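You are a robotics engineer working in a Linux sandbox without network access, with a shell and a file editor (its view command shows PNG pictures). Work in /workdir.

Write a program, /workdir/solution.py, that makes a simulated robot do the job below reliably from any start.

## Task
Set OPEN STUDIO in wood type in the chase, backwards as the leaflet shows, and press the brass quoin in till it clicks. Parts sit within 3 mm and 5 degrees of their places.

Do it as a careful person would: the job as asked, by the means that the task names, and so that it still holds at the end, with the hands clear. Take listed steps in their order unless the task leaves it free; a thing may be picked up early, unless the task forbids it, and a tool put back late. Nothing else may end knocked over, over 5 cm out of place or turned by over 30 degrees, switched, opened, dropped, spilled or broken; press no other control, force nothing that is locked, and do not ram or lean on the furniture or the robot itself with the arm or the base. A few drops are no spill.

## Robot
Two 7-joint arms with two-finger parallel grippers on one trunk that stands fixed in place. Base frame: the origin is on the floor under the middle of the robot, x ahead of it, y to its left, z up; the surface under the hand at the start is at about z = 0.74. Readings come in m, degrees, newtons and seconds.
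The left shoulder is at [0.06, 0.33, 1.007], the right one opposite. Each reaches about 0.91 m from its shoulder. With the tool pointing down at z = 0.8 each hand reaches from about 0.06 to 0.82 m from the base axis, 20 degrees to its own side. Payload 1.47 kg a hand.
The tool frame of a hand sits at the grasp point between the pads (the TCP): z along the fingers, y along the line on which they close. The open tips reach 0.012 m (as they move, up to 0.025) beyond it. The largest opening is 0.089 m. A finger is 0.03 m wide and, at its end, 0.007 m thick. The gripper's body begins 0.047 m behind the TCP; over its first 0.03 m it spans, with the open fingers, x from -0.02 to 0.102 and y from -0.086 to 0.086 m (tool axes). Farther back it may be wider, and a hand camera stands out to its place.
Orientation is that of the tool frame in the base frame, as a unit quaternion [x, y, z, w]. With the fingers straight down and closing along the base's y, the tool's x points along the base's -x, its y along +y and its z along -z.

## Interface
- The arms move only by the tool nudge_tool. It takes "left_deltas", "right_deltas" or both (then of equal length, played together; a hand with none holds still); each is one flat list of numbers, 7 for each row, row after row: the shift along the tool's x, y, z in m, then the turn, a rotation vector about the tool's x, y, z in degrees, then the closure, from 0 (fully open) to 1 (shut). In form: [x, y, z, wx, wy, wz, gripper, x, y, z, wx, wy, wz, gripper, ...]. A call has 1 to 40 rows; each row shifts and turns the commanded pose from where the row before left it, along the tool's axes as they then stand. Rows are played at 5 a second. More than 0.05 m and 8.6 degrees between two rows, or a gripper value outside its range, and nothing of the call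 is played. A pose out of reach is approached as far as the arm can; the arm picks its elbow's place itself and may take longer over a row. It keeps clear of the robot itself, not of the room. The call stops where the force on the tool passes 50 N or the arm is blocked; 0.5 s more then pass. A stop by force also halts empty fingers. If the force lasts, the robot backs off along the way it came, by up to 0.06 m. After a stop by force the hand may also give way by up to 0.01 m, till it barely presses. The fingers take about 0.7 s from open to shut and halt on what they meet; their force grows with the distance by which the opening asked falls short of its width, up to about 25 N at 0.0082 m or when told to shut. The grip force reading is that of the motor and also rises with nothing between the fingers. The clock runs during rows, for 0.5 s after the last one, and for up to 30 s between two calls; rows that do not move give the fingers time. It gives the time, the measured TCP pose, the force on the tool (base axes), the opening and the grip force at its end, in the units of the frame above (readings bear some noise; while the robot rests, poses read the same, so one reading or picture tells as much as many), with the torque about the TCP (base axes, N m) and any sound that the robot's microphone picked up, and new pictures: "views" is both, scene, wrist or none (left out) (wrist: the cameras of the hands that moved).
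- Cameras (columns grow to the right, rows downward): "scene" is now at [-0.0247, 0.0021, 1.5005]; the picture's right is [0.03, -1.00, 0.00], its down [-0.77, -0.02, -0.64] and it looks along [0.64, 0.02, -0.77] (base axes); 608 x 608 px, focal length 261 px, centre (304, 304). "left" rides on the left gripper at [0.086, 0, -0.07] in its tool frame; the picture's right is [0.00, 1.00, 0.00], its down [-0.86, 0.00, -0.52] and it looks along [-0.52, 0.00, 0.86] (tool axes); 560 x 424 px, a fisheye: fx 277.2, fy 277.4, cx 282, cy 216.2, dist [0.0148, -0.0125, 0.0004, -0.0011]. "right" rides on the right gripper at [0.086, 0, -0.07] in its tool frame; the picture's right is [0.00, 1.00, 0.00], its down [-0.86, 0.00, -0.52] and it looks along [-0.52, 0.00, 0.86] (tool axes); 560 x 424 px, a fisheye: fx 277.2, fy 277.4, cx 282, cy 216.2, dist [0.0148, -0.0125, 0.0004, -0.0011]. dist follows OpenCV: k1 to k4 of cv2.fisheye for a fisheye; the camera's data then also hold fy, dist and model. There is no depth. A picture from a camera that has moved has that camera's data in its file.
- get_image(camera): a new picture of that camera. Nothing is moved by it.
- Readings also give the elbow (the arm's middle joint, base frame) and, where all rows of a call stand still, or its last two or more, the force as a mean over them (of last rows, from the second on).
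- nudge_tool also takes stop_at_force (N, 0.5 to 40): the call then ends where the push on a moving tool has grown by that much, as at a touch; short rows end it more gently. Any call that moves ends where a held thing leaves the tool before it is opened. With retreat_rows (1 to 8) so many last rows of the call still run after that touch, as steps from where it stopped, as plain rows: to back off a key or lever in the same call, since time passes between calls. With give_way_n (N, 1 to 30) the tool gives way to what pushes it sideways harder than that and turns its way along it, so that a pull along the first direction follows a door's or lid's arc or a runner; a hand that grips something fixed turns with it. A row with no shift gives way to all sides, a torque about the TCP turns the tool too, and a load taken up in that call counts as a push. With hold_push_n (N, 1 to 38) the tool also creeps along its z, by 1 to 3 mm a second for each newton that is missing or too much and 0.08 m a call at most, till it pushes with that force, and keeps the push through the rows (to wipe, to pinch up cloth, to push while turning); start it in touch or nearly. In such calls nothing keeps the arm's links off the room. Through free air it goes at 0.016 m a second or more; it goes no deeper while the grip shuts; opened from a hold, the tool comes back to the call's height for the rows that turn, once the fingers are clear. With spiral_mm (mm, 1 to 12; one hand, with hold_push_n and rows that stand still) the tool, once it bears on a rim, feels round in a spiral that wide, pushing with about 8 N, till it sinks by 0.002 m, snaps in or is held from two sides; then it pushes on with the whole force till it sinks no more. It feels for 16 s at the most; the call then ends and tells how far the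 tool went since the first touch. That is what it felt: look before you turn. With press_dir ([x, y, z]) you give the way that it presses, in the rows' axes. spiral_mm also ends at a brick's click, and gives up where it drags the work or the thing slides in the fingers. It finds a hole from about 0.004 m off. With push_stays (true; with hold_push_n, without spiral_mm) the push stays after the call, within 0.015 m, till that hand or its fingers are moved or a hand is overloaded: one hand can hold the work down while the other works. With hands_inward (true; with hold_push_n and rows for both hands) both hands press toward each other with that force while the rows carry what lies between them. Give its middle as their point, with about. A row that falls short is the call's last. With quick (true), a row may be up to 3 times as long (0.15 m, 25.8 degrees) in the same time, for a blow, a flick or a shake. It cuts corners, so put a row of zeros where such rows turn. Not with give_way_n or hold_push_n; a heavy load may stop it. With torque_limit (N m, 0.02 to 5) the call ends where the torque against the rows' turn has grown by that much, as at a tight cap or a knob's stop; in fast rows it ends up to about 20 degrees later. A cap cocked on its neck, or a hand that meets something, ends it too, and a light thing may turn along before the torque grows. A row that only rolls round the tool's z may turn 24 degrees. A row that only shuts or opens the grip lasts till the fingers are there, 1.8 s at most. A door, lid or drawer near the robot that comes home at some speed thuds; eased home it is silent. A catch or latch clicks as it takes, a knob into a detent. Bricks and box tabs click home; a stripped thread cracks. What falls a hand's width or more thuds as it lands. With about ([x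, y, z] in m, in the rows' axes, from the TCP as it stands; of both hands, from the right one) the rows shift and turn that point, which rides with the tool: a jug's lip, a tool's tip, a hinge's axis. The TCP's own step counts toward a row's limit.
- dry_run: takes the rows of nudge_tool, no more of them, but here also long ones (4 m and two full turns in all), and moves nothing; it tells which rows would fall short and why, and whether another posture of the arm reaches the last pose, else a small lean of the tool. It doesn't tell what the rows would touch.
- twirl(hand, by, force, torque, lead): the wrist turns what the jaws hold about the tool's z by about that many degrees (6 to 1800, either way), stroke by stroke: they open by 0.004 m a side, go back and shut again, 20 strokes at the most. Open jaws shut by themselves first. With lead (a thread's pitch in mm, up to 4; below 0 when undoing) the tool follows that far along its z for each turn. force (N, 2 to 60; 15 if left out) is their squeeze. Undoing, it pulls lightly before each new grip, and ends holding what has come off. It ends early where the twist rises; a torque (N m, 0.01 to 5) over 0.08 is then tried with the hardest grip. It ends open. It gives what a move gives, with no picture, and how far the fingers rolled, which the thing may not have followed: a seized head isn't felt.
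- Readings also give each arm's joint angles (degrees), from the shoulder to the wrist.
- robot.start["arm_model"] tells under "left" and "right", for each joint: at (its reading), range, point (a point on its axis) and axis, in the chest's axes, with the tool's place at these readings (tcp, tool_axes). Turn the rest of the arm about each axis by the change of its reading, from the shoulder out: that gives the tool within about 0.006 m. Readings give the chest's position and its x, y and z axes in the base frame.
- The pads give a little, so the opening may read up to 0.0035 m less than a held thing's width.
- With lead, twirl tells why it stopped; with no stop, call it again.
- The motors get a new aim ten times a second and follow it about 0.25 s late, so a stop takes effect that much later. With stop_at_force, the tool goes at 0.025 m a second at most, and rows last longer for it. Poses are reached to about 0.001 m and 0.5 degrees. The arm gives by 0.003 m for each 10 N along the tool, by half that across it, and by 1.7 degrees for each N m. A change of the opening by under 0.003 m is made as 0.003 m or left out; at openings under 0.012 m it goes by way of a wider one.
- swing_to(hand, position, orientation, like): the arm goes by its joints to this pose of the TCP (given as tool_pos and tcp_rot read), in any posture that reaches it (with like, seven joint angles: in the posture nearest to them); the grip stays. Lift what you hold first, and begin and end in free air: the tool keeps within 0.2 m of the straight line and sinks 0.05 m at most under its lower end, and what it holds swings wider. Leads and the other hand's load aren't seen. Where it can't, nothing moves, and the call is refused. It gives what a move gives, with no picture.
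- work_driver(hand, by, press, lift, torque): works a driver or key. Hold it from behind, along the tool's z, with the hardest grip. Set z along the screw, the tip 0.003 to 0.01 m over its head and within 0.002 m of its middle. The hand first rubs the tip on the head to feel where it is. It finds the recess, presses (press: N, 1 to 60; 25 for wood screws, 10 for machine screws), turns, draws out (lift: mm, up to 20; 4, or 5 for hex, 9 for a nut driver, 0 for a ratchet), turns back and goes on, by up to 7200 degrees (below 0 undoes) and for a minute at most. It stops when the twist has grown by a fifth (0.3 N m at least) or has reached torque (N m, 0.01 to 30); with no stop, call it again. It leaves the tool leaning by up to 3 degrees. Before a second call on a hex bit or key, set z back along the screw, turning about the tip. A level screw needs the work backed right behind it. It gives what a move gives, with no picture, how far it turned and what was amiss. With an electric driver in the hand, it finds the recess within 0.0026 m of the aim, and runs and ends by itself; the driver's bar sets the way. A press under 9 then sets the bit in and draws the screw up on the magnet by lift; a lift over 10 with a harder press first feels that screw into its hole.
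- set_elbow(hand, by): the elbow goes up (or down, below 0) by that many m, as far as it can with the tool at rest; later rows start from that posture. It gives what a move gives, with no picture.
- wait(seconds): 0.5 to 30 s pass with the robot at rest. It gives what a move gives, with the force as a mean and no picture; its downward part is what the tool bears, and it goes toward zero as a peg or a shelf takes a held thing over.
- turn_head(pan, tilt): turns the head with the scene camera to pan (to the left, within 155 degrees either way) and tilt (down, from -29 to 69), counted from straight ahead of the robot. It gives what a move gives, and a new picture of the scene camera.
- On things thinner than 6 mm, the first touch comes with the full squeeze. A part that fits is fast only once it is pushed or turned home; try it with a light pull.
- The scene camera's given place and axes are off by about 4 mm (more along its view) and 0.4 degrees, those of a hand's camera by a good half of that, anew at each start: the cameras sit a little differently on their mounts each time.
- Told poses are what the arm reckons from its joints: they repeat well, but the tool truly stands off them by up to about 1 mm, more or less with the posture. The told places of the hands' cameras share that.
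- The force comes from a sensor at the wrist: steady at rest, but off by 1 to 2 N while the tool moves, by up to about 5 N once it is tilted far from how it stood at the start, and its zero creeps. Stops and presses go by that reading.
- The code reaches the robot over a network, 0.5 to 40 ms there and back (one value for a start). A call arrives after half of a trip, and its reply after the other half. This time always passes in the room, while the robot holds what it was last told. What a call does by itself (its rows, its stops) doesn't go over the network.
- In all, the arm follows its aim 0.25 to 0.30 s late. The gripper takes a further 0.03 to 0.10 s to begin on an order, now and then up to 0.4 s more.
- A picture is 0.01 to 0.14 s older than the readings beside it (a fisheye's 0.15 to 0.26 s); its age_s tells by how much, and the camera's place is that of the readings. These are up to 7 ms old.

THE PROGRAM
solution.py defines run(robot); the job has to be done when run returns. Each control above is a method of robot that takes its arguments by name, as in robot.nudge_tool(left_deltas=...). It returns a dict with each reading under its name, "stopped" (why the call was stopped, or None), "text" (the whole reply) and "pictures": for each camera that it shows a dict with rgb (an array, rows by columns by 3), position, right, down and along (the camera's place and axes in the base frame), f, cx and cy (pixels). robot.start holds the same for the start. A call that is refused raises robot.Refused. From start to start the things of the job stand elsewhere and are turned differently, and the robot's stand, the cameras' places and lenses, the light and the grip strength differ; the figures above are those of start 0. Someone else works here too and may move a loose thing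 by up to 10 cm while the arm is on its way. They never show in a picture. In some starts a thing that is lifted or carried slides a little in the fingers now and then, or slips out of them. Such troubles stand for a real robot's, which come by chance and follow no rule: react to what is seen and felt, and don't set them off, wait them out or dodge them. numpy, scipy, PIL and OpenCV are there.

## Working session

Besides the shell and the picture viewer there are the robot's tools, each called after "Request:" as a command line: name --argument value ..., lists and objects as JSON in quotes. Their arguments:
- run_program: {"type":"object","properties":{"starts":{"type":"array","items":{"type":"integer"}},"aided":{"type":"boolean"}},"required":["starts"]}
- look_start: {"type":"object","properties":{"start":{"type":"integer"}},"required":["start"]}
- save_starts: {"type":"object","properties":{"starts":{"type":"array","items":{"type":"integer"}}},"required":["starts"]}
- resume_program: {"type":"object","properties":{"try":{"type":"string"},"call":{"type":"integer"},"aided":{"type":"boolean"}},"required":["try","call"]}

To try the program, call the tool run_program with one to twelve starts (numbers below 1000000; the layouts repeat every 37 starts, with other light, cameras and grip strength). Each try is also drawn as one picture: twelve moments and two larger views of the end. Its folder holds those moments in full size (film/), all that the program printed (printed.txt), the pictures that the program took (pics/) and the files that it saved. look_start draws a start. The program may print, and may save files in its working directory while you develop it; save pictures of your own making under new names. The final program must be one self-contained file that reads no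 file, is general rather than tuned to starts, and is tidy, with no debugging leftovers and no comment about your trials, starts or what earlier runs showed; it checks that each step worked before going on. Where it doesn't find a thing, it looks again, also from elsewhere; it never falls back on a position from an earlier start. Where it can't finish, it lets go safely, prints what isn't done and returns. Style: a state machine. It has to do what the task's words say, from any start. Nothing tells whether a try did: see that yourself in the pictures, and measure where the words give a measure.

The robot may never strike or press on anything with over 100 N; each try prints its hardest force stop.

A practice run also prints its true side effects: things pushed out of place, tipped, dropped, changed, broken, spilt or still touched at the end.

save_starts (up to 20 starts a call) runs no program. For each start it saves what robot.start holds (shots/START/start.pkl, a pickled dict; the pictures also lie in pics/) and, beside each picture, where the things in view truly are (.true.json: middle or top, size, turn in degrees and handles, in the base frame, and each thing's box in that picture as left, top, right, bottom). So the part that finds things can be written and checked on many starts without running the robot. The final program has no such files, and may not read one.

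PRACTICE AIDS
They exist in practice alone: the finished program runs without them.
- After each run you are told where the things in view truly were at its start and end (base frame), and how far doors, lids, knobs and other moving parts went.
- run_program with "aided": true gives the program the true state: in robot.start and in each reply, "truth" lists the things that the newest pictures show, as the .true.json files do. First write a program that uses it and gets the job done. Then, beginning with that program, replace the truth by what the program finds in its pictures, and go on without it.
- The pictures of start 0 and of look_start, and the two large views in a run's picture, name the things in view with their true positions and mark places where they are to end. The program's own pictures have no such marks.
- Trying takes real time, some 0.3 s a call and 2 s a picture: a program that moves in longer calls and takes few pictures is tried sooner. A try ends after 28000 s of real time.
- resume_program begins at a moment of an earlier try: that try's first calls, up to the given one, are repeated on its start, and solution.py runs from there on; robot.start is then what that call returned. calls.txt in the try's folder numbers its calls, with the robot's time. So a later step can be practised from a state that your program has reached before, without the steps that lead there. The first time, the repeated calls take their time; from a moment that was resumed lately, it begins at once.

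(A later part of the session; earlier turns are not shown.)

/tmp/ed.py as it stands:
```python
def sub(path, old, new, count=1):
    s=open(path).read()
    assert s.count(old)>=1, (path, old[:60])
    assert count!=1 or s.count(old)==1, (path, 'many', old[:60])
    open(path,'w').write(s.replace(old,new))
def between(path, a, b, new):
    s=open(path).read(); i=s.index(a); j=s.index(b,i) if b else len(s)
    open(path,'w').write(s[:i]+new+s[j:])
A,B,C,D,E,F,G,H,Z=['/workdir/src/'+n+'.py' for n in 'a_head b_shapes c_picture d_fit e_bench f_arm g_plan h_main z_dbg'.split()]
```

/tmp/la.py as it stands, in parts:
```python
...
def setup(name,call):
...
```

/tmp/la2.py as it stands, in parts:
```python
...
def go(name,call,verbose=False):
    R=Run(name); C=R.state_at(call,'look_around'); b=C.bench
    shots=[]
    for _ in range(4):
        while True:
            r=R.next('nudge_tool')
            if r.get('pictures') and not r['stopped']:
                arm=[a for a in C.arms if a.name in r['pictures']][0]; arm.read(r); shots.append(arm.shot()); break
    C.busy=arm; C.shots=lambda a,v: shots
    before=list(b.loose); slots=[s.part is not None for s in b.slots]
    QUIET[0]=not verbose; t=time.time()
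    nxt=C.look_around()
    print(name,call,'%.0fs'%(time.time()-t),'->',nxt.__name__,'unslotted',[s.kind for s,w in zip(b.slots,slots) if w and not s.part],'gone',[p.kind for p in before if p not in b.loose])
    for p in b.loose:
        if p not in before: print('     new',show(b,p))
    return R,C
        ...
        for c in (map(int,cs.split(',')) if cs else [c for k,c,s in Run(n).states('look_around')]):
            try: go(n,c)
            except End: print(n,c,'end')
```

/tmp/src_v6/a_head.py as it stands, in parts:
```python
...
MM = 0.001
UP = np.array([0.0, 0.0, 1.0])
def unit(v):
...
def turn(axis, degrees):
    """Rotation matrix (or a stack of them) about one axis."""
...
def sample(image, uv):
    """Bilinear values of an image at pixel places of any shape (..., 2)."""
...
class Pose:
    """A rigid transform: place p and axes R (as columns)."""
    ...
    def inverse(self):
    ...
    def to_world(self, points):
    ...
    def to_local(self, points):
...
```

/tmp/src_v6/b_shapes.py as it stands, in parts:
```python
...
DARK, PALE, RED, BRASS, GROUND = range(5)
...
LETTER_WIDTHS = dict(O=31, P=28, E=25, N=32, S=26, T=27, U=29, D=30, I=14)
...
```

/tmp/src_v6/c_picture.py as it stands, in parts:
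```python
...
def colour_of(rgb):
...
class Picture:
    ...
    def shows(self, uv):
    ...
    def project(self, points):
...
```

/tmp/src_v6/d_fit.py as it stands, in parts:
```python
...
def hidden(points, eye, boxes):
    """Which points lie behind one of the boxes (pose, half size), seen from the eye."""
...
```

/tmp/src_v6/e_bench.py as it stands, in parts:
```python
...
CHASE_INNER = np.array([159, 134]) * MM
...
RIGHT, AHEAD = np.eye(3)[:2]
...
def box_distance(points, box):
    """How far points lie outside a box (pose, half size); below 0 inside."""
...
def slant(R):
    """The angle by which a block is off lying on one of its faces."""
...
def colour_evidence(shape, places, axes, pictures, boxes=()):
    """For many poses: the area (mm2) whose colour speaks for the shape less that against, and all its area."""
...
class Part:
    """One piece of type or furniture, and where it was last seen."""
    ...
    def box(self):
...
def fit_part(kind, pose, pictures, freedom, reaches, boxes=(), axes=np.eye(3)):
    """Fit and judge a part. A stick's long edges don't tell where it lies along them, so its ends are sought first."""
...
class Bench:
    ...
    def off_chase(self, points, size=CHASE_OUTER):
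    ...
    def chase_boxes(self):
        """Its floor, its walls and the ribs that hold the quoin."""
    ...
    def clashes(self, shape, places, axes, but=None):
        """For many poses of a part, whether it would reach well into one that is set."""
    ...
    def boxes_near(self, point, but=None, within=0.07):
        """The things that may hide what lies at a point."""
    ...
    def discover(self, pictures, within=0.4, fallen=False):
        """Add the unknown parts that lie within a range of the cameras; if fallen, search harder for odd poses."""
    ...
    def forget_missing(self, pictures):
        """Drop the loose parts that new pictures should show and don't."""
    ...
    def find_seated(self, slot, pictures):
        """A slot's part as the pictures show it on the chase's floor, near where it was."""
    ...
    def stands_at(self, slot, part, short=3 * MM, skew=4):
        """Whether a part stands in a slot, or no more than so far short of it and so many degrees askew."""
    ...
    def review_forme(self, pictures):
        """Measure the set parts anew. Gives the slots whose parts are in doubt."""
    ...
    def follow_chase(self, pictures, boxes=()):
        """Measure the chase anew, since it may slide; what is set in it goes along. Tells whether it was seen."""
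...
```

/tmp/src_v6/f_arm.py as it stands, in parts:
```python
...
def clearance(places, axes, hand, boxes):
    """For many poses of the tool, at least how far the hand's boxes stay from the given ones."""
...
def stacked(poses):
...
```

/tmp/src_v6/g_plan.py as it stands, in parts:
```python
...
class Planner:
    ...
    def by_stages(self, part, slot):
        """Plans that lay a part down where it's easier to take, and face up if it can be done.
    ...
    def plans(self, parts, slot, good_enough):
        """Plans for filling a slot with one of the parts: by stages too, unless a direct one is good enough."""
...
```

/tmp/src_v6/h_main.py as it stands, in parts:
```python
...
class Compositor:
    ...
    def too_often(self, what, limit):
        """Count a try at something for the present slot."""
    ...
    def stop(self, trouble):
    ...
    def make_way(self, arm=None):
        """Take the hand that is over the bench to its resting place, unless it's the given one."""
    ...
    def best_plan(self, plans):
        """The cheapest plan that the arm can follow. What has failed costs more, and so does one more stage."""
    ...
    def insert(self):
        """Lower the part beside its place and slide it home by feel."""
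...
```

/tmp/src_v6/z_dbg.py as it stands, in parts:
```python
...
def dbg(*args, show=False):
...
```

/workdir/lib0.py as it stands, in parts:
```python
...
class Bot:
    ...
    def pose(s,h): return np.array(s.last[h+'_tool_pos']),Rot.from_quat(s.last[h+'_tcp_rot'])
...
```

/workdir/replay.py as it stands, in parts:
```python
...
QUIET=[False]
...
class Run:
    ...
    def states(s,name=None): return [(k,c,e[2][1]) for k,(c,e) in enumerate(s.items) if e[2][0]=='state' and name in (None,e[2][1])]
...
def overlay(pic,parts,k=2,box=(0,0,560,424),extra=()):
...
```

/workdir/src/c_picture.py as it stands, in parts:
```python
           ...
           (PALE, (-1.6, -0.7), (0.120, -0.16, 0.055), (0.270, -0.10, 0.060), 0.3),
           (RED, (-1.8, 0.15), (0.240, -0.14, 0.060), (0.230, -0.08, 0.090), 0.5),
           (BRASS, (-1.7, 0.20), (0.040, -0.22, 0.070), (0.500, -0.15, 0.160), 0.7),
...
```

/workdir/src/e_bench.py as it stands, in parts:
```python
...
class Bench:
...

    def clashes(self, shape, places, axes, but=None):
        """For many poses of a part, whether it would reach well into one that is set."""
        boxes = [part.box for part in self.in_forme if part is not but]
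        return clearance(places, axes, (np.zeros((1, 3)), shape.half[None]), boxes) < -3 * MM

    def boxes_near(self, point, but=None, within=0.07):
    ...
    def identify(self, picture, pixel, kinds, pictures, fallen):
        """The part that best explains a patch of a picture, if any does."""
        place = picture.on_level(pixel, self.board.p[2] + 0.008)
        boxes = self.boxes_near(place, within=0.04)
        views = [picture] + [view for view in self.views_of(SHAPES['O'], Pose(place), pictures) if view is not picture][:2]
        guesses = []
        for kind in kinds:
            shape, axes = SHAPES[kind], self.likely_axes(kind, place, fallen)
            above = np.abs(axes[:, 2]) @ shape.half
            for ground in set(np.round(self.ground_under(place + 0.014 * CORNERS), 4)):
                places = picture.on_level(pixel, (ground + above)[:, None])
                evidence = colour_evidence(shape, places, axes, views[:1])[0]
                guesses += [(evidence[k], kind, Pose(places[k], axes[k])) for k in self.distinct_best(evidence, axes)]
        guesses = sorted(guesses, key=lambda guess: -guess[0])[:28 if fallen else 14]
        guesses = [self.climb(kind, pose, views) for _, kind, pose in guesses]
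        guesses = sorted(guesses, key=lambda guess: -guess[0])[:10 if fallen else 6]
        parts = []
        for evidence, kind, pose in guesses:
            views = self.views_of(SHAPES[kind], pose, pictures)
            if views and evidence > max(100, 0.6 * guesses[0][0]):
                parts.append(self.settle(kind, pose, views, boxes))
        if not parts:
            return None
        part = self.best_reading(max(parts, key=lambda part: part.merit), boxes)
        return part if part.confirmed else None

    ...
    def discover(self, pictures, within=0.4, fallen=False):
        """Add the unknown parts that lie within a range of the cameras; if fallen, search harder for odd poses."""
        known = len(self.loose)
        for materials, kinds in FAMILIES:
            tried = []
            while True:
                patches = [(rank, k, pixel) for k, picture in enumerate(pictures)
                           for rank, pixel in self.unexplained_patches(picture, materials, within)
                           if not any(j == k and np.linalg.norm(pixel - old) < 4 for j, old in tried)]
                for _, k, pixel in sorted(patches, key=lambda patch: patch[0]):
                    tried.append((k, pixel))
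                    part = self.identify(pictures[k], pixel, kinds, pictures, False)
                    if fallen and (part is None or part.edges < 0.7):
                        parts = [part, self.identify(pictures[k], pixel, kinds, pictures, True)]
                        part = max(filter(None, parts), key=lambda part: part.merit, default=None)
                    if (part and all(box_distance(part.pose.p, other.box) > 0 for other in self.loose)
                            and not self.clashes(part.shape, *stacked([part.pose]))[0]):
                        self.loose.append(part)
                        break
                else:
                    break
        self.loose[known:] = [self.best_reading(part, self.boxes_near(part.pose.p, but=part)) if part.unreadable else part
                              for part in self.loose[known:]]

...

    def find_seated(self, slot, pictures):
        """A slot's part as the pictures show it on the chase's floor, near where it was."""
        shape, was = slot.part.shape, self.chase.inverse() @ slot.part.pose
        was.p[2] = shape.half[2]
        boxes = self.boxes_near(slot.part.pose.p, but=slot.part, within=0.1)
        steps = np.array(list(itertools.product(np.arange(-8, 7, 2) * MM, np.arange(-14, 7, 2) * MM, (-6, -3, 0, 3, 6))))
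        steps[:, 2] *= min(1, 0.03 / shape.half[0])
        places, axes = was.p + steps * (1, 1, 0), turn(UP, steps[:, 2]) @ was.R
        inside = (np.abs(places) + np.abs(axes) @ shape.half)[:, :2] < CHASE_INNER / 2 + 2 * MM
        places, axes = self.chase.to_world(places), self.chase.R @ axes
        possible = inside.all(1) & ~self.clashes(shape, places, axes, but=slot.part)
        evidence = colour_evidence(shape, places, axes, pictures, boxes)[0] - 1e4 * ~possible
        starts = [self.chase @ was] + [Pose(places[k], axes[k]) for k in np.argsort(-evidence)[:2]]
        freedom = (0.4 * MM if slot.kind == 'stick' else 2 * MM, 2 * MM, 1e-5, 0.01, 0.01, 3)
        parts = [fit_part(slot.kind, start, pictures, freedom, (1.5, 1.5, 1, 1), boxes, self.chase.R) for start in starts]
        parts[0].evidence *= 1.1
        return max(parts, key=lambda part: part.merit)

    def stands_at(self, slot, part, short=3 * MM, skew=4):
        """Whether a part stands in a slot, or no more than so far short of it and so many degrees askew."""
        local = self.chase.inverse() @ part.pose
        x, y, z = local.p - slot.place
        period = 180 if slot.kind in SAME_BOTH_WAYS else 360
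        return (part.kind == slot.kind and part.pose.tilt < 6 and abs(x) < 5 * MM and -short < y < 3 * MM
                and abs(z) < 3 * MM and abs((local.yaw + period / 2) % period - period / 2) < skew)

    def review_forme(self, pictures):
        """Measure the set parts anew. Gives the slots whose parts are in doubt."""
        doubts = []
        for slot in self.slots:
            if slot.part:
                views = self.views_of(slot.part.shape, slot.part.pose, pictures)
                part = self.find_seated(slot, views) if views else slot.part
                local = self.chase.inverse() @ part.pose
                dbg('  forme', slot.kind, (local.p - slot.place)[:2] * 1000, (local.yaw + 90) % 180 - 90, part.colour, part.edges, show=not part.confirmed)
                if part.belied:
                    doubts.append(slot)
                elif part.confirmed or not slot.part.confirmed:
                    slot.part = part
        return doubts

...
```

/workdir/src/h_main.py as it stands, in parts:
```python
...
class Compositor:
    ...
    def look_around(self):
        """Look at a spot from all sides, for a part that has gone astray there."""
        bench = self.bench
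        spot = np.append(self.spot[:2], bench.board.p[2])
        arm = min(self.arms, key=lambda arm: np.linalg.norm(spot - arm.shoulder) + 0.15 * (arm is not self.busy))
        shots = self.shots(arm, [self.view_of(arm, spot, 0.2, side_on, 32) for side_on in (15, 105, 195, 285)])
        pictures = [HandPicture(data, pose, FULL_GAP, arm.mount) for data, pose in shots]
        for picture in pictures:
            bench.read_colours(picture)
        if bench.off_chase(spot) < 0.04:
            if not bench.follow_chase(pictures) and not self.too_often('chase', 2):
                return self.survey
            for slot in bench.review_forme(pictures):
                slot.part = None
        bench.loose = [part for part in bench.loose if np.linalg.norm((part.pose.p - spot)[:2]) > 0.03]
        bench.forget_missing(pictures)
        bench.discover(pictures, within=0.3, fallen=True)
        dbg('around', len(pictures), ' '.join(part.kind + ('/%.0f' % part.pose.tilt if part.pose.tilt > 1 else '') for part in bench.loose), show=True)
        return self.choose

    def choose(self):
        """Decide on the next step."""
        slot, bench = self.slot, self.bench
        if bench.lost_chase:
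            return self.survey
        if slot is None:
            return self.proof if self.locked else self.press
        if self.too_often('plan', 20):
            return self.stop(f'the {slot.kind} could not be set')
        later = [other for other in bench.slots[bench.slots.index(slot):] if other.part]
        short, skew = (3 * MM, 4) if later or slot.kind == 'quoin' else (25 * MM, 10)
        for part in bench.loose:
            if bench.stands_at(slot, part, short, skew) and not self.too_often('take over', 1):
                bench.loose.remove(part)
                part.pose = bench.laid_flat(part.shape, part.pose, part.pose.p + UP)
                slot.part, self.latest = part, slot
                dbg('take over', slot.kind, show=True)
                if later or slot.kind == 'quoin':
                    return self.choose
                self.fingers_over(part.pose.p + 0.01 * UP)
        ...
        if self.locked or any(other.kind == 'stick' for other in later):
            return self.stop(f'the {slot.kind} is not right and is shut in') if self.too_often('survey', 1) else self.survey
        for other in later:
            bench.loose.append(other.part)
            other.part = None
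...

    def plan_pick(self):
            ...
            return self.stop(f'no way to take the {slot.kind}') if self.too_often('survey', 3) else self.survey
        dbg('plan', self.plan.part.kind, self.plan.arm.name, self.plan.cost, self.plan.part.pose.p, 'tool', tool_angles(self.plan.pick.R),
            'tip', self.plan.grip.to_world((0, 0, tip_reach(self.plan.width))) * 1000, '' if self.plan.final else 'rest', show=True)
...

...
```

```bash
cd /workdir; cat > /tmp/e1.py <<'EOF'
import sys; sys.path.insert(0,'/tmp')
from ed import *
sub(E,'''    def clashes(self, shape, places, axes, but=None):
        """For many poses of a part, whether it would reach well into one that is set."""
        boxes = [part.box for part in self.in_forme if part is not but]
        return clearance(places, axes, (np.zeros((1, 3)), shape.half[None]), boxes) < -3 * MM
''','''    def overlap(self, shape, places, axes, but=None):
        """For many poses of a part, how far it would reach into one that is set."""
        boxes = [part.box for part in self.in_forme if part is not but]
        return -clearance(places, axes, (np.zeros((1, 3)), shape.half[None]), boxes)

    def is_new(self, part):
        """Whether a part lies where no known one does. One that leans on raised type seems to reach into it."""
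        return (all(box_distance(part.pose.p, other.box) > 0 for other in self.loose)
                and self.overlap(part.shape, *stacked([part.pose]))[0] < (7 if slant(part.pose.R) > 5 else 3) * MM)

    def strays(self):
        """The loose parts that lie in the chase or over its rim."""
        return [part for part in self.loose if self.off_chase(part.pose.to_world(part.shape.edge)).min() < -0.012
                or self.off_chase(part.pose.p) < 0.01]
''')
sub(E,'''                    if (part and all(box_distance(part.pose.p, other.box) > 0 for other in self.loose)
                            and not self.clashes(part.shape, *stacked([part.pose]))[0]):
''','''                    if part and self.is_new(part):
''')
between(E,'    def find_seated(self','    def stands_at(','''    def find_seated(self, part, pictures):
        """A part as the pictures show it on the chase's floor, near where it was."""
        shape, was = part.shape, self.chase.inverse() @ part.pose
        was.p[2] = shape.half[2]
        boxes = self.boxes_near(part.pose.p, but=part, within=0.1)
        steps = np.array(list(itertools.product(np.arange(-8, 7, 2) * MM, np.arange(-14, 7, 2) * MM, (-6, -3, 0, 3, 6))))
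        steps[:, 2] *= min(1, 0.03 / shape.half[0])
        places, axes = was.p + steps * (1, 1, 0), turn(UP, steps[:, 2]) @ was.R
        inside = (np.abs(places) + np.abs(axes) @ shape.half)[:, :2] < CHASE_INNER / 2 + 2 * MM
        places, axes = self.chase.to_world(places), self.chase.R @ axes
        possible = inside.all(1) & (self.overlap(shape, places, axes, but=part) < 3 * MM)
        evidence = colour_evidence(shape, places, axes, pictures, boxes)[0] - 1e4 * ~possible
        starts = [self.chase @ was] + [Pose(places[k], axes[k]) for k in np.argsort(-evidence)[:2]]
        freedom = (0.4 * MM if part.kind == 'stick' else 2 * MM, 2 * MM, 1e-5, 0.01, 0.01, 3)
        found = [fit_part(part.kind, start, pictures, freedom, (1.5, 1.5, 1, 1), boxes, self.chase.R) for start in starts]
        found[0].evidence *= 1.1
        return max(found, key=lambda seen: seen.merit)

    def seek_at(self, slot, pictures):
        """Add a slot's part if it stands in or short of the slot, where it's hard to tell from the set ones."""
        found = [self.find_seated(Part(slot.kind, self.chase @ Pose(slot.place - short * AHEAD)), pictures)
                 for short in (0, 16 * MM)]
        part = max(found, key=lambda seen: seen.merit)
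        dbg('seek', slot.kind, (self.chase.to_local(part.pose.p) - slot.place) * 1000, part.colour, part.edges)
        if part.confirmed and self.is_new(part):
            self.loose.append(part)

''')
sub(E,"part = self.find_seated(slot, views) if views else slot.part","part = self.find_seated(slot.part, views) if views else slot.part")
sub(H,'''        if bench.off_chase(spot) < 0.04:
            if not bench.follow_chase(pictures) and not self.too_often('chase', 2):
                return self.survey
            for slot in bench.review_forme(pictures):
                slot.part = None
        bench.loose = [part for part in bench.loose if np.linalg.norm((part.pose.p - spot)[:2]) > 0.03]
        bench.forget_missing(pictures)
        bench.discover(pictures, within=0.3, fallen=True)
''','''        suspect = []
        if bench.off_chase(spot) < 0.04:
            if not bench.follow_chase(pictures) and not self.too_often('chase', 2):
                return self.survey
            doubts = bench.review_forme(pictures)
            suspect = [slot for slot in bench.slots if slot in doubts or slot is self.slot]
            for slot in doubts:
                slot.part = None
        bench.loose = [part for part in bench.loose if np.linalg.norm((part.pose.p - spot)[:2]) > 0.03]
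        bench.forget_missing(pictures)
        bench.discover(pictures, within=0.3, fallen=True)
        for slot in suspect:
            bench.seek_at(slot, pictures)
''')
EOF
python3 /tmp/e1.py; python3 /tmp/la2.py -v 017_start39:340 017_start40:471 017_start45:266 2>&1 | grep -v identify; sed -i 's/QUIET\[0\]=not verbose/QUIET[0]=not verbose/; s/try: go(n,c)/try: go(n,c,"V" in os.environ)/' /tmp/la2.py; V=1 python3 /tmp/la2.py 017_start39:340 017_start40:471 | grep -v '  forme'
```

```text
017_start39 340 22s -> choose unslotted [] gone []
017_start40 471 33s -> choose unslotted ['I'] gone []
     new stick [-90.99 -69.75  19.6 ] tilt 14 yaw -141 c 0.95 e 0.82
     new I [-39.96 -11.15  11.5 ] tilt 0 yaw -0 c 0.39 e 0.66
017_start45 266 26s -> choose unslotted [] gone []
     new U [ 37.72 -46.6   23.01] tilt 146 yaw 153 c 0.86 e 0.84
  follow 0.54 1371
seek I [0.11 0.35 0.  ] -0.21 0.19
around 4 O stick quoin
017_start39 340 21s -> choose unslotted [] gone []
  follow 0.65 1364
seek I [-0.46 -1.15  0.  ] 0.39 0.66
seek stick [ 0.93 -0.53  0.  ] -0.97 0.31
around 4 quoin stick/14 I
017_start40 471 33s -> choose unslotted ['I'] gone []
     new stick [-90.99 -69.75  19.6 ] tilt 14 yaw -141 c 0.95 e 0.82
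     new I [-39.96 -11.15  11.5 ] tilt 0 yaw -0 c 0.39 e 0.66
```

```bash
cd /workdir; cat > /tmp/t1.py <<'EOF'
import sys; sys.path.insert(0,'/tmp')
from la import *
R,C,b,pics=setup('017_start39',340); QUIET[0]=True
b.follow_chase(pics); b.review_forme(pics); slot=C.slot
res=[]
for s in (0,8,16,24,30):
    p=b.find_seated(Part('I',b.chase@Pose(slot.place-s*MM*AHEAD)),pics); res.append(p)
    print(s,(b.chase.to_local(p.pose.p)-slot.place)*1000,p.colour,p.edges,p.evidence,p.merit)
p=max(res,key=lambda p:p.edges)
ims=[]
for pic in pics:
    u,v=pic.project(p.pose.p).astype(int); box=(u-60,v-60,u+60,v+60)
    a=overlay(pic,[p],4,box)
    sh=(np.stack([pic.shares[RED],pic.shares[PALE],pic.shares[DARK]],-1)*255).astype(np.uint8)
    sh=cv2.resize(sh[box[1]:box[3],box[0]:box[2]],None,fx=4,fy=4,interpolation=cv2.INTER_NEAREST)
    ims.append(np.vstack([a,sh]))
cv2.imwrite('/tmp/o.png',np.hstack(ims)[:,:,::-1])
EOF
python3 /tmp/t1.py
```

```text
0 [0.11 0.35 0.  ] -0.20688817603972287 0.18554329216023843 0.0 0.0
8 [-0.29 -8.85  0.  ] -0.25995102038853446 0.2005799317970459 0.0 0.0
16 [ -0.47 -15.09   0.  ] -0.21742537744853055 0.18440634759001173 0.0 0.0
24 [ -0.2  -24.71   0.  ] -0.3135204532026357 0.17743824975763722 0.0 0.0
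30 [  0.06 -29.28   0.  ] -0.3490485825821487 0.16414993066622297 0.0 0.0
```

View /tmp/o.png

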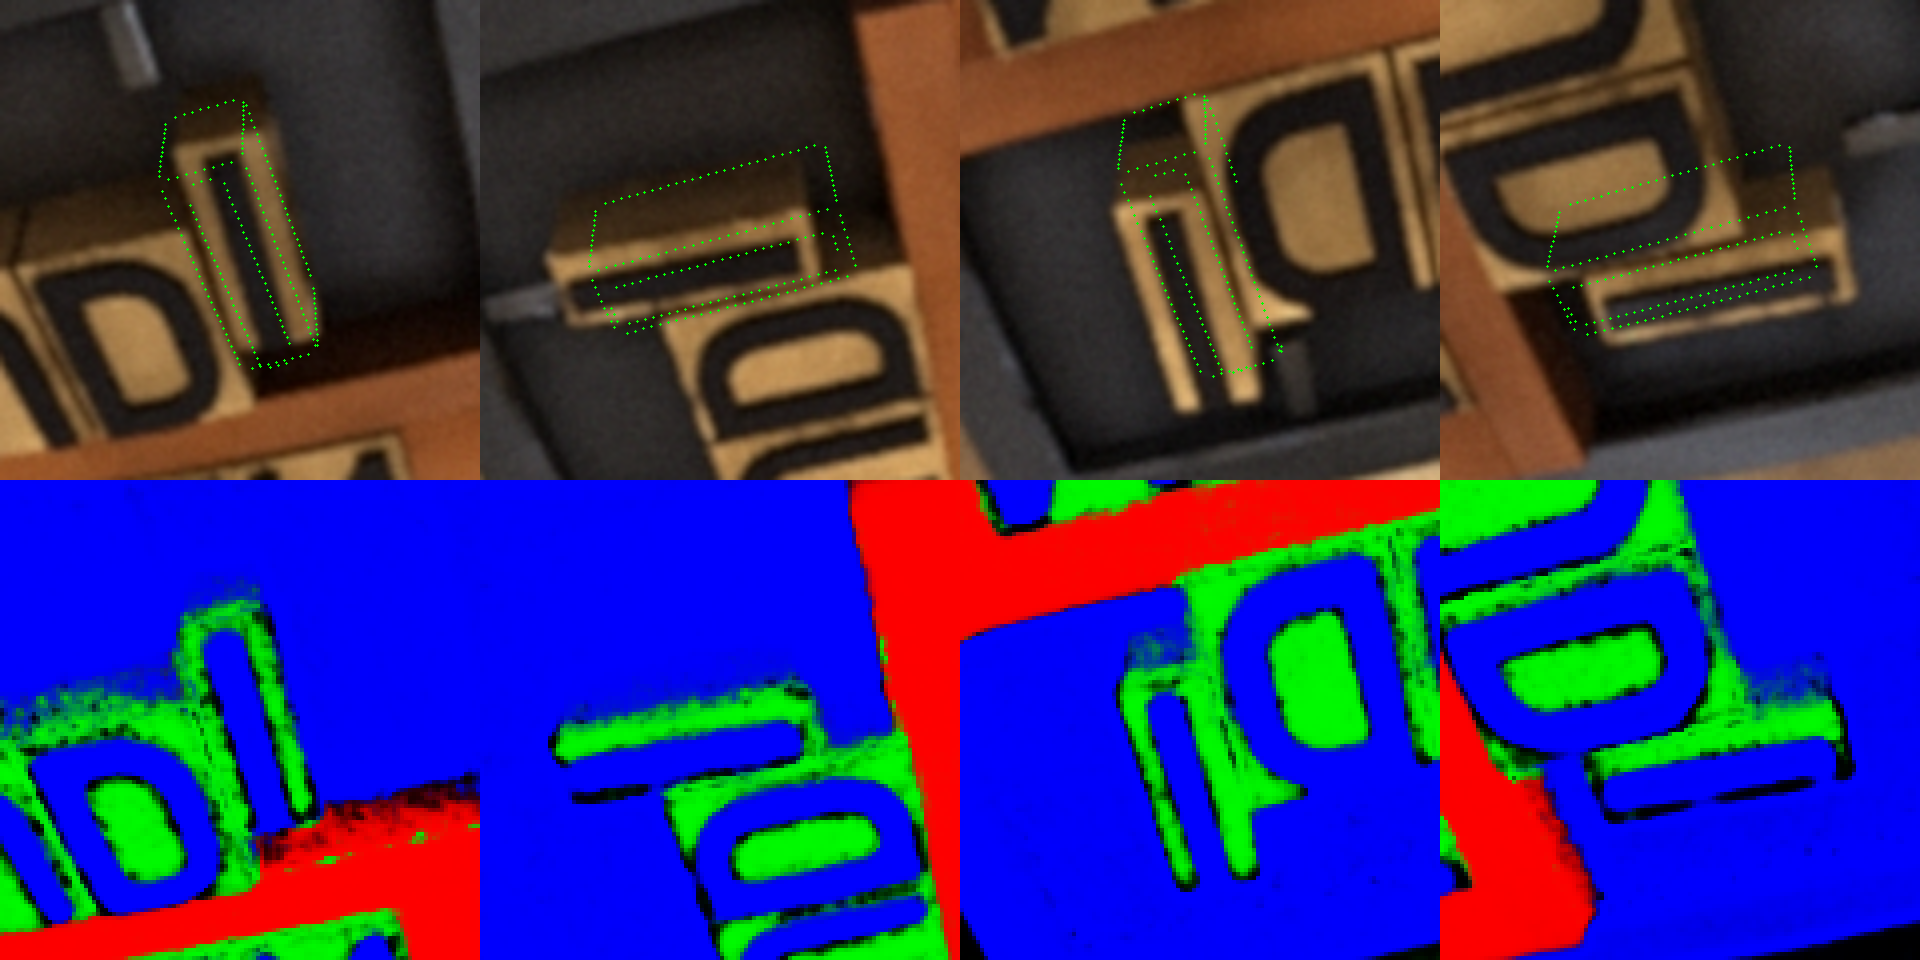

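```bash
cd /workdir; cat > /tmp/t2.py <<'EOF'
import sys; sys.path.insert(0,'/tmp')
from la import *
QUIET[0]=True
for run,call in (('017_start39',340),('017_start39',274),('017_start45',266),('017_start40',372),('017_start40',398),('017_start41',None),('017_start46',None),('017_start48',None)):
    calls=[call] if call else [c for k,c,s in Run(run).states('look_around')][-2:]
    for call in calls:
        try: R,C,b,pics=setup(run,call)
        except End: continue
        if not b.follow_chase(pics): continue
        b.review_forme(pics)
        side=[];floor=[];ink=[]
        for pic in pics:
            col=(colour_of(pic.smooth)-pic.standard).astype(np.float32)
            for part in b.in_forme:
                if part.kind not in LETTER_WIDTHS: continue
                P=part.pose.to_world(part.shape.spot); n=part.shape.normal@part.pose.R.T
                ok=(np.sum(unit(pic.camera.p-P)*n,1)>0.3)&~hidden(P,pic.camera.p,b.boxes_near(part.pose.p,but=part,within=0.1))&pic.shows(pic.project(P))
                v=np.column_stack([sample(col,pic.project(P)),sample(pic.shares[PALE],pic.project(P)),part.shape.spot[:,2]*1000])
                side.append(v[ok&(n[:,2]<0.5)]); ink.append(v[ok&(part.shape.material==DARK)])
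            g=b.chase.to_world(np.array([(x,y,0) for x in np.arange(-.07,.07,.004) for y in np.arange(-.06,.06,.004)]))
            ok=~hidden(g,pic.camera.p,[(p.pose,p.shape.half+0.002) for p in b.in_forme]+b.chase_boxes()[1:])&pic.shows(pic.project(g))
            floor.append(sample(col,pic.project(g))[ok])
        if not side: continue
        side,floor,ink=map(np.vstack,(side,floor,ink))
        print(run,call,'floor',np.median(floor,0),'ink',np.median(ink,0)[:3])
        for z in np.unique(side[:,4].round()):
            s=side[side[:,4].round()==z]
            if len(s)>5: print('    side z',z,len(s),np.median(s,0)[:4],'sd',np.std(s,0)[:3])
EOF
python3 /tmp/t2.py
```

```text
017_start39 340 floor [-0.99 -0.15 -0.29] ink [-1.19 -0.05 -0.2 ]
    side z -9.0 30 [-1.16  0.05  0.08  0.01] sd [0.49 0.03 0.04]
    side z -4.0 30 [-1.01  0.09  0.17  0.28] sd [0.3  0.02 0.03]
    side z 1.0 30 [-0.92  0.08  0.18  0.41] sd [0.25 0.07 0.16]
    side z 6.0 116 [-0.58  0.26  0.27  0.29] sd [0.19 0.1  0.09]
017_start39 274 floor [-0.86 -0.17 -0.32] ink [-1.2  -0.07 -0.22]
    side z -9.0 18 [-1.21  0.06  0.05  0.  ] sd [0.19 0.09 0.19]
    side z -4.0 18 [-1.16  0.09  0.16  0.22] sd [0.21 0.06 0.15]
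    side z 1.0 18 [-1.07  0.09  0.17  0.26] sd [0.25 0.05 0.05]
    side z 6.0 73 [-0.53  0.28  0.24  0.03] sd [0.25 0.08 0.06]
017_start45 266 floor [-1.01 -0.12 -0.25] ink [-1.33 -0.06 -0.25]
    side z -9.0 18 [-0.52  0.06  0.12  0.58] sd [0.81 0.07 0.05]
    side z -4.0 18 [-0.63  0.08  0.16  0.72] sd [0.72 0.07 0.06]
    side z 1.0 18 [-0.49  0.08  0.17  0.84] sd [0.64 0.07 0.04]
    side z 6.0 79 [-0.67  0.25  0.37  0.58] sd [0.32 0.1  0.09]
017_start40 372 floor [-0.84 -0.09 -0.2 ] ink [-1.12 -0.04 -0.19]
    side z -9.0 22 [-1.07  0.1   0.15  0.18] sd [0.07 0.01 0.03]
    side z -4.0 25 [-0.94  0.11  0.2   0.73] sd [0.1  0.01 0.02]
    side z 1.0 38 [-0.69  0.1   0.19  0.91] sd [0.18 0.02 0.02]
    side z 6.0 101 [-0.58  0.24  0.35  0.72] sd [0.15 0.09 0.09]
017_start40 398 floor [-0.8  -0.06 -0.18] ink [-0.96 -0.03 -0.17]
    side z -9.0 36 [-0.73  0.06  0.13  0.27] sd [0.16 0.02 0.03]
    side z -4.0 37 [-0.59  0.07  0.17  0.8 ] sd [0.13 0.02 0.02]
    side z 1.0 45 [-0.48  0.07  0.18  0.92] sd [0.1  0.01 0.02]
    side z 6.0 68 [-0.38  0.08  0.24  0.94] sd [0.11 0.07 0.07]
017_start41 341 floor [-0.74  0.31  0.28] ink [-1.22 -0.07 -0.23]
    side z -9.0 32 [-0.97  0.28  0.22  0.01] sd [0.52 0.12 0.12]
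    side z -4.0 34 [-1.17  0.16  0.17  0.17] sd [0.4  0.08 0.09]
    side z 1.0 40 [-1.07  0.13  0.18  0.56] sd [0.23 0.05 0.06]
    side z 6.0 90 [-0.54  0.23  0.32  0.38] sd [0.26 0.08 0.06]
017_start41 355 floor [-0.9  -0.1  -0.16] ink [-1.   -0.01 -0.03]
    side z -9.0 16 [-0.73  0.04  0.12  0.17] sd [0.08 0.01 0.02]
    side z -4.0 18 [-0.59  0.06  0.17  0.68] sd [0.06 0.01 0.01]
    side z 1.0 42 [-0.48  0.05  0.16  0.8 ] sd [0.05 0.01 0.02]
    side z 6.0 59 [-0.35  0.07  0.25  0.87] sd [0.11 0.08 0.06]
017_start46 388 floor [-1.11 -0.09 -0.18] ink [-1.33 -0.05 -0.22]
    side z -9.0 25 [-1.01  0.05  0.11  0.04] sd [0.24 0.04 0.1 ]
    side z -4.0 25 [-0.95  0.07  0.17  0.19] sd [0.24 0.04 0.1 ]
    side z 1.0 27 [-0.81  0.07  0.17  0.42] sd [0.23 0.08 0.1 ]
    side z 6.0 94 [-0.67  0.26  0.37  0.53] sd [0.22 0.1  0.11]
017_start46 467 floor [-1.4   0.06 -0.09] ink [-1.28 -0.05 -0.22]
    side z 6.0 94 [-0.65  0.28  0.38  0.45] sd [0.16 0.02 0.05]
017_start48 482 floor [-0.92  0.23  0.07] ink [-1.06 -0.02 -0.15]
    side z -9.0 31 [-0.53  0.28  0.26  0.04] sd [0.35 0.11 0.09]
    side z -4.0 35 [-0.83  0.17  0.21  0.56] sd [0.3  0.1  0.09]
    side z 1.0 39 [-0.74  0.1   0.2   0.75] sd [0.3  0.1  0.07]
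    side z 6.0 95 [-0.47  0.25  0.31  0.52] sd [0.29 0.08 0.06]
017_start48 538 floor [-1.06  0.09  0.13] ink [-1.03 -0.03 -0.17]
    side z 6.0 99 [-0.44  0.25  0.32  0.29] sd [0.11 0.03 0.04]
```

```bash
cd /workdir; cat /tmp/det2.py; cat > /tmp/e2.py <<'EOF'
import sys; sys.path.insert(0,'/tmp')
from ed import *
sub(C,'''           (RED, (-1.8''','''           (PALE, (-1.4, -0.7), (0.075, 0.00, 0.030), (0.160, 0.00, 0.050), 0.15),
           (RED, (-1.8''')
EOF
python3 /tmp/e2.py; python3 /tmp/t1.py
```

```text
import sys,time; sys.path.insert(0,'/workdir')
from replay import *
QUIET[0]=True
def kind(t):
    n=t['name']
    return n.split()[1].upper() if n.startswith('letter') else next((k for k in('spacer','stick','quoin') if k in n),None)
for n in sys.argv[1:]:
    R=Run(n); s=int(n.split('start')[1])%37
    T=json.load(open(f'shots/{s}/pics/000_scene.true.json'))['things']
    C=R.restore(R.states('choose')[0][0]); B=C.bench; B.loose=[]
    t0=time.time(); B.discover(B.survey); out=[]; used=set(); errs=[]
    for t in T:
        k=kind(t)
        if not k: continue
        d=[np.linalg.norm((p.pose.p-t['centre'])[:2]) for p in B.loose]; j=int(np.argmin(d)); p=B.loose[j]
        if d[j]>.02: out.append(f'MISSING {k}'); continue
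        used.add(j); errs.append(d[j])
        if p.kind!=k or abs(p.pose.tilt-t['tilt'])>6 or d[j]>.003: out.append(f"{k}/{t['tilt']}->{p.kind}/{p.pose.tilt:.0f} {d[j]*1000:.1f}")
    out+=[f'EXTRA {p.kind} {p.pose.p}' for j,p in enumerate(B.loose) if j not in used]
    print(n,'%.0fs'%(time.time()-t0),len(B.loose),'err %.1f'%(1000*max(errs)),'mincol %.2f minedge %.2f'%(min(p.colour for p in B.loose),min(p.edges for p in B.loose)),out,flush=True)
0 [ -2.8  -14.16   0.  ] 0.2590069497261064 0.498644122478942 222.6749742034253 55.36723292536208
8 [ -2.8  -14.16   0.  ] 0.2590069497261071 0.498644122478942 222.67497420342573 55.36723292536219
16 [ -2.8  -14.16   0.  ] 0.25900694972610666 0.498644122478942 222.6749742034255 55.36723292536213
24 [ -3.49 -17.22   0.  ] 0.16208690694249622 0.3831077078900553 137.43591433370094 20.17167747826951
30 [  0.06 -29.28   0.  ] -0.20381882255401812 0.16414993066622297 0.0 0.0
```

View /tmp/o.png

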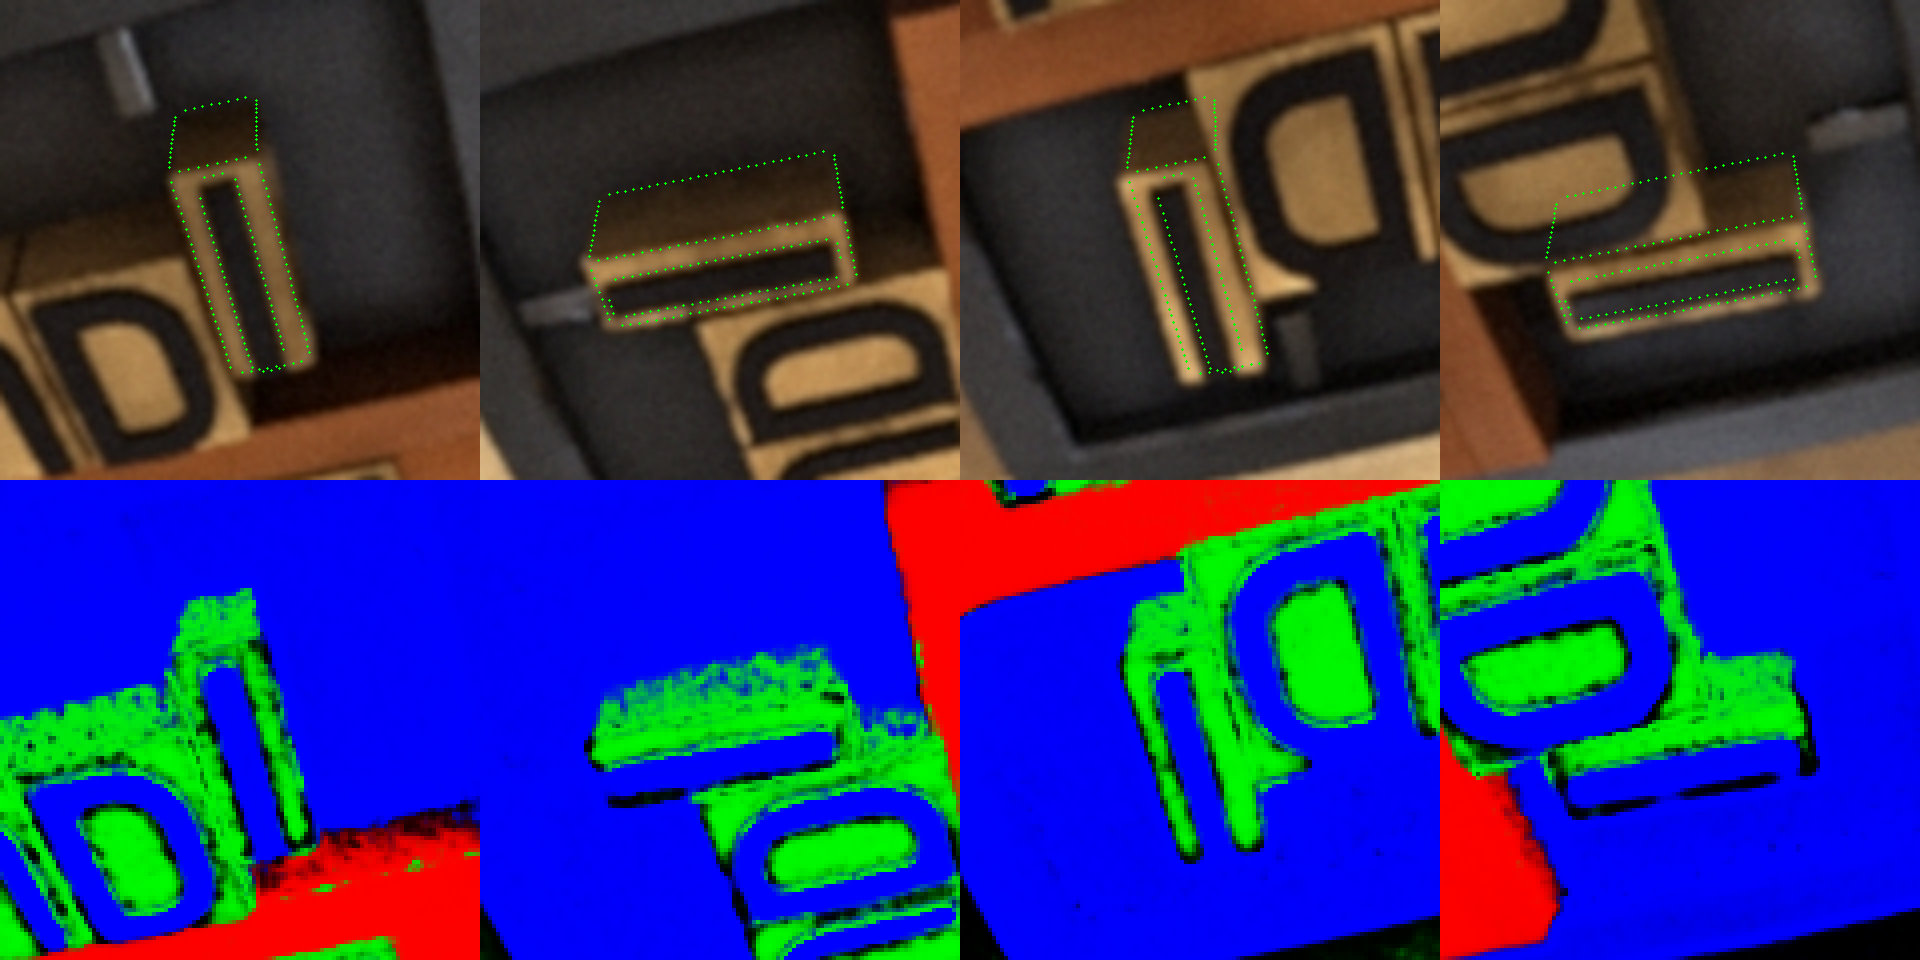

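```bash
cd /workdir; cat > /tmp/e3.py <<'EOF'
import sys; sys.path.insert(0,'/tmp')
from ed import *
between(H,'''        if not parts:
            return self.stop(f'the {slot.kind} was not found')''','''        dbg('plan', self.plan.part.kind''','''        strays = bench.strays()
        parts = [part for part in parts if part in strays] or parts
        in_the_way = [part for part in strays if part not in parts and self.tries[slot, 'drag'] < 3]
        in_the_way = [part for part in in_the_way if part.pose.p[2] > bench.chase.p[2] + 0.016] or in_the_way
        if in_the_way:
            self.plan = self.best_plan([plan for part in in_the_way for plan in planner.by_stages(part, slot)])
        elif parts:
            self.plan = self.best_plan(planner.plans(parts, slot, 5 - self.tries[slot, 'plan'] // 4 * 5))
        else:
            return self.look_again(f'the {slot.kind} was not found')
        if self.plan is None and strays and not self.too_often('drag', 2):
            self.stray = (in_the_way or strays)[0]
            return self.drag
        near = [part for part in bench.loose if part not in parts
                and any(box_distance(part.pose.p, other.box) < 0.06 for other in parts)]
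        self.plan = self.plan or self.best_plan([plan for part in near for plan in planner.by_stages(part, slot)])
        if self.plan is None and self.busy:
            self.make_way()
            return self.choose
        if self.plan is None:
            return self.look_again(f'there is no way to take the {slot.kind}')
''')
sub(H,'''            return self.stop(f'the {slot.kind} is not right and is shut in') if self.too_often('survey', 1) else self.survey
''','''            return self.look_again(f'the {slot.kind} is not right and is shut in')
''')
sub(H,'''    def choose(self):''','''    def look_again(self, trouble):
        """Look by turns over the whole bench and round the empty slot, before giving up."""
        if self.too_often('look', 5):
            return self.stop(trouble)
        self.spot = self.bench.chase.to_world(self.slot.place)
        return self.survey if self.tries[self.slot, 'look'] % 2 else self.look_around

    def choose(self):''')
EOF
python3 /tmp/e3.py; (python3 /tmp/det2.py 012_start1 012_start10 012_start11 012_start12 012_start13 012_start14 012_start15 012_start7 013_start16 013_start17 013_start18 013_start19 > /tmp/d1.txt &  python3 /tmp/det2.py 014_start9 015_start42 015_start43 015_start49 015_start56 016_start40 016_start79 016_start86 017_start39 017_start41 017_start45 017_start46 017_start48 > /tmp/d2.txt; wait); cat /tmp/d1.txt /tmp/d2.txt
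```

```text
012_start1 22s 15 err 1.2 mincol 0.42 minedge 0.66 []
012_start10 21s 15 err 1.4 mincol 0.50 minedge 0.65 []
012_start11 23s 15 err 1.4 mincol 0.53 minedge 0.65 []
012_start12 29s 15 err 1.0 mincol 0.42 minedge 0.71 ['MISSING stick', 'EXTRA stick [0.38 0.12 0.75]']
012_start13 22s 15 err 1.9 mincol 0.43 minedge 0.67 []
012_start14 26s 15 err 3.4 mincol 0.49 minedge 0.63 ['S/90->S/90 3.4']
012_start15 23s 15 err 1.1 mincol 0.50 minedge 0.68 []
012_start7 26s 15 err 0.9 mincol 0.43 minedge 0.70 []
013_start16 22s 15 err 1.3 mincol 0.44 minedge 0.72 []
013_start17 25s 15 err 1.4 mincol 0.49 minedge 0.64 []
013_start18 24s 15 err 1.4 mincol 0.48 minedge 0.66 []
013_start19 27s 15 err 2.2 mincol 0.28 minedge 0.60 []
014_start9 25s 15 err 0.8 mincol 0.39 minedge 0.67 []
015_start42 21s 15 err 1.3 mincol 0.39 minedge 0.71 []
015_start43 24s 15 err 1.7 mincol 0.40 minedge 0.65 []
015_start49 26s 15 err 1.6 mincol 0.40 minedge 0.55 []
015_start56 22s 15 err 1.0 mincol 0.36 minedge 0.67 []
016_start40 25s 15 err 1.7 mincol 0.39 minedge 0.68 []
016_start79 22s 15 err 1.7 mincol 0.42 minedge 0.62 []
016_start86 24s 15 err 1.2 mincol 0.43 minedge 0.67 []
017_start39 24s 15 err 1.8 mincol 0.47 minedge 0.57 []
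017_start41 23s 15 err 0.9 mincol 0.42 minedge 0.64 []
017_start45 22s 15 err 1.2 mincol 0.42 minedge 0.71 []
017_start46 25s 15 err 1.2 mincol 0.30 minedge 0.66 []
017_start48 21s 15 err 0.8 mincol 0.44 minedge 0.64 []
```

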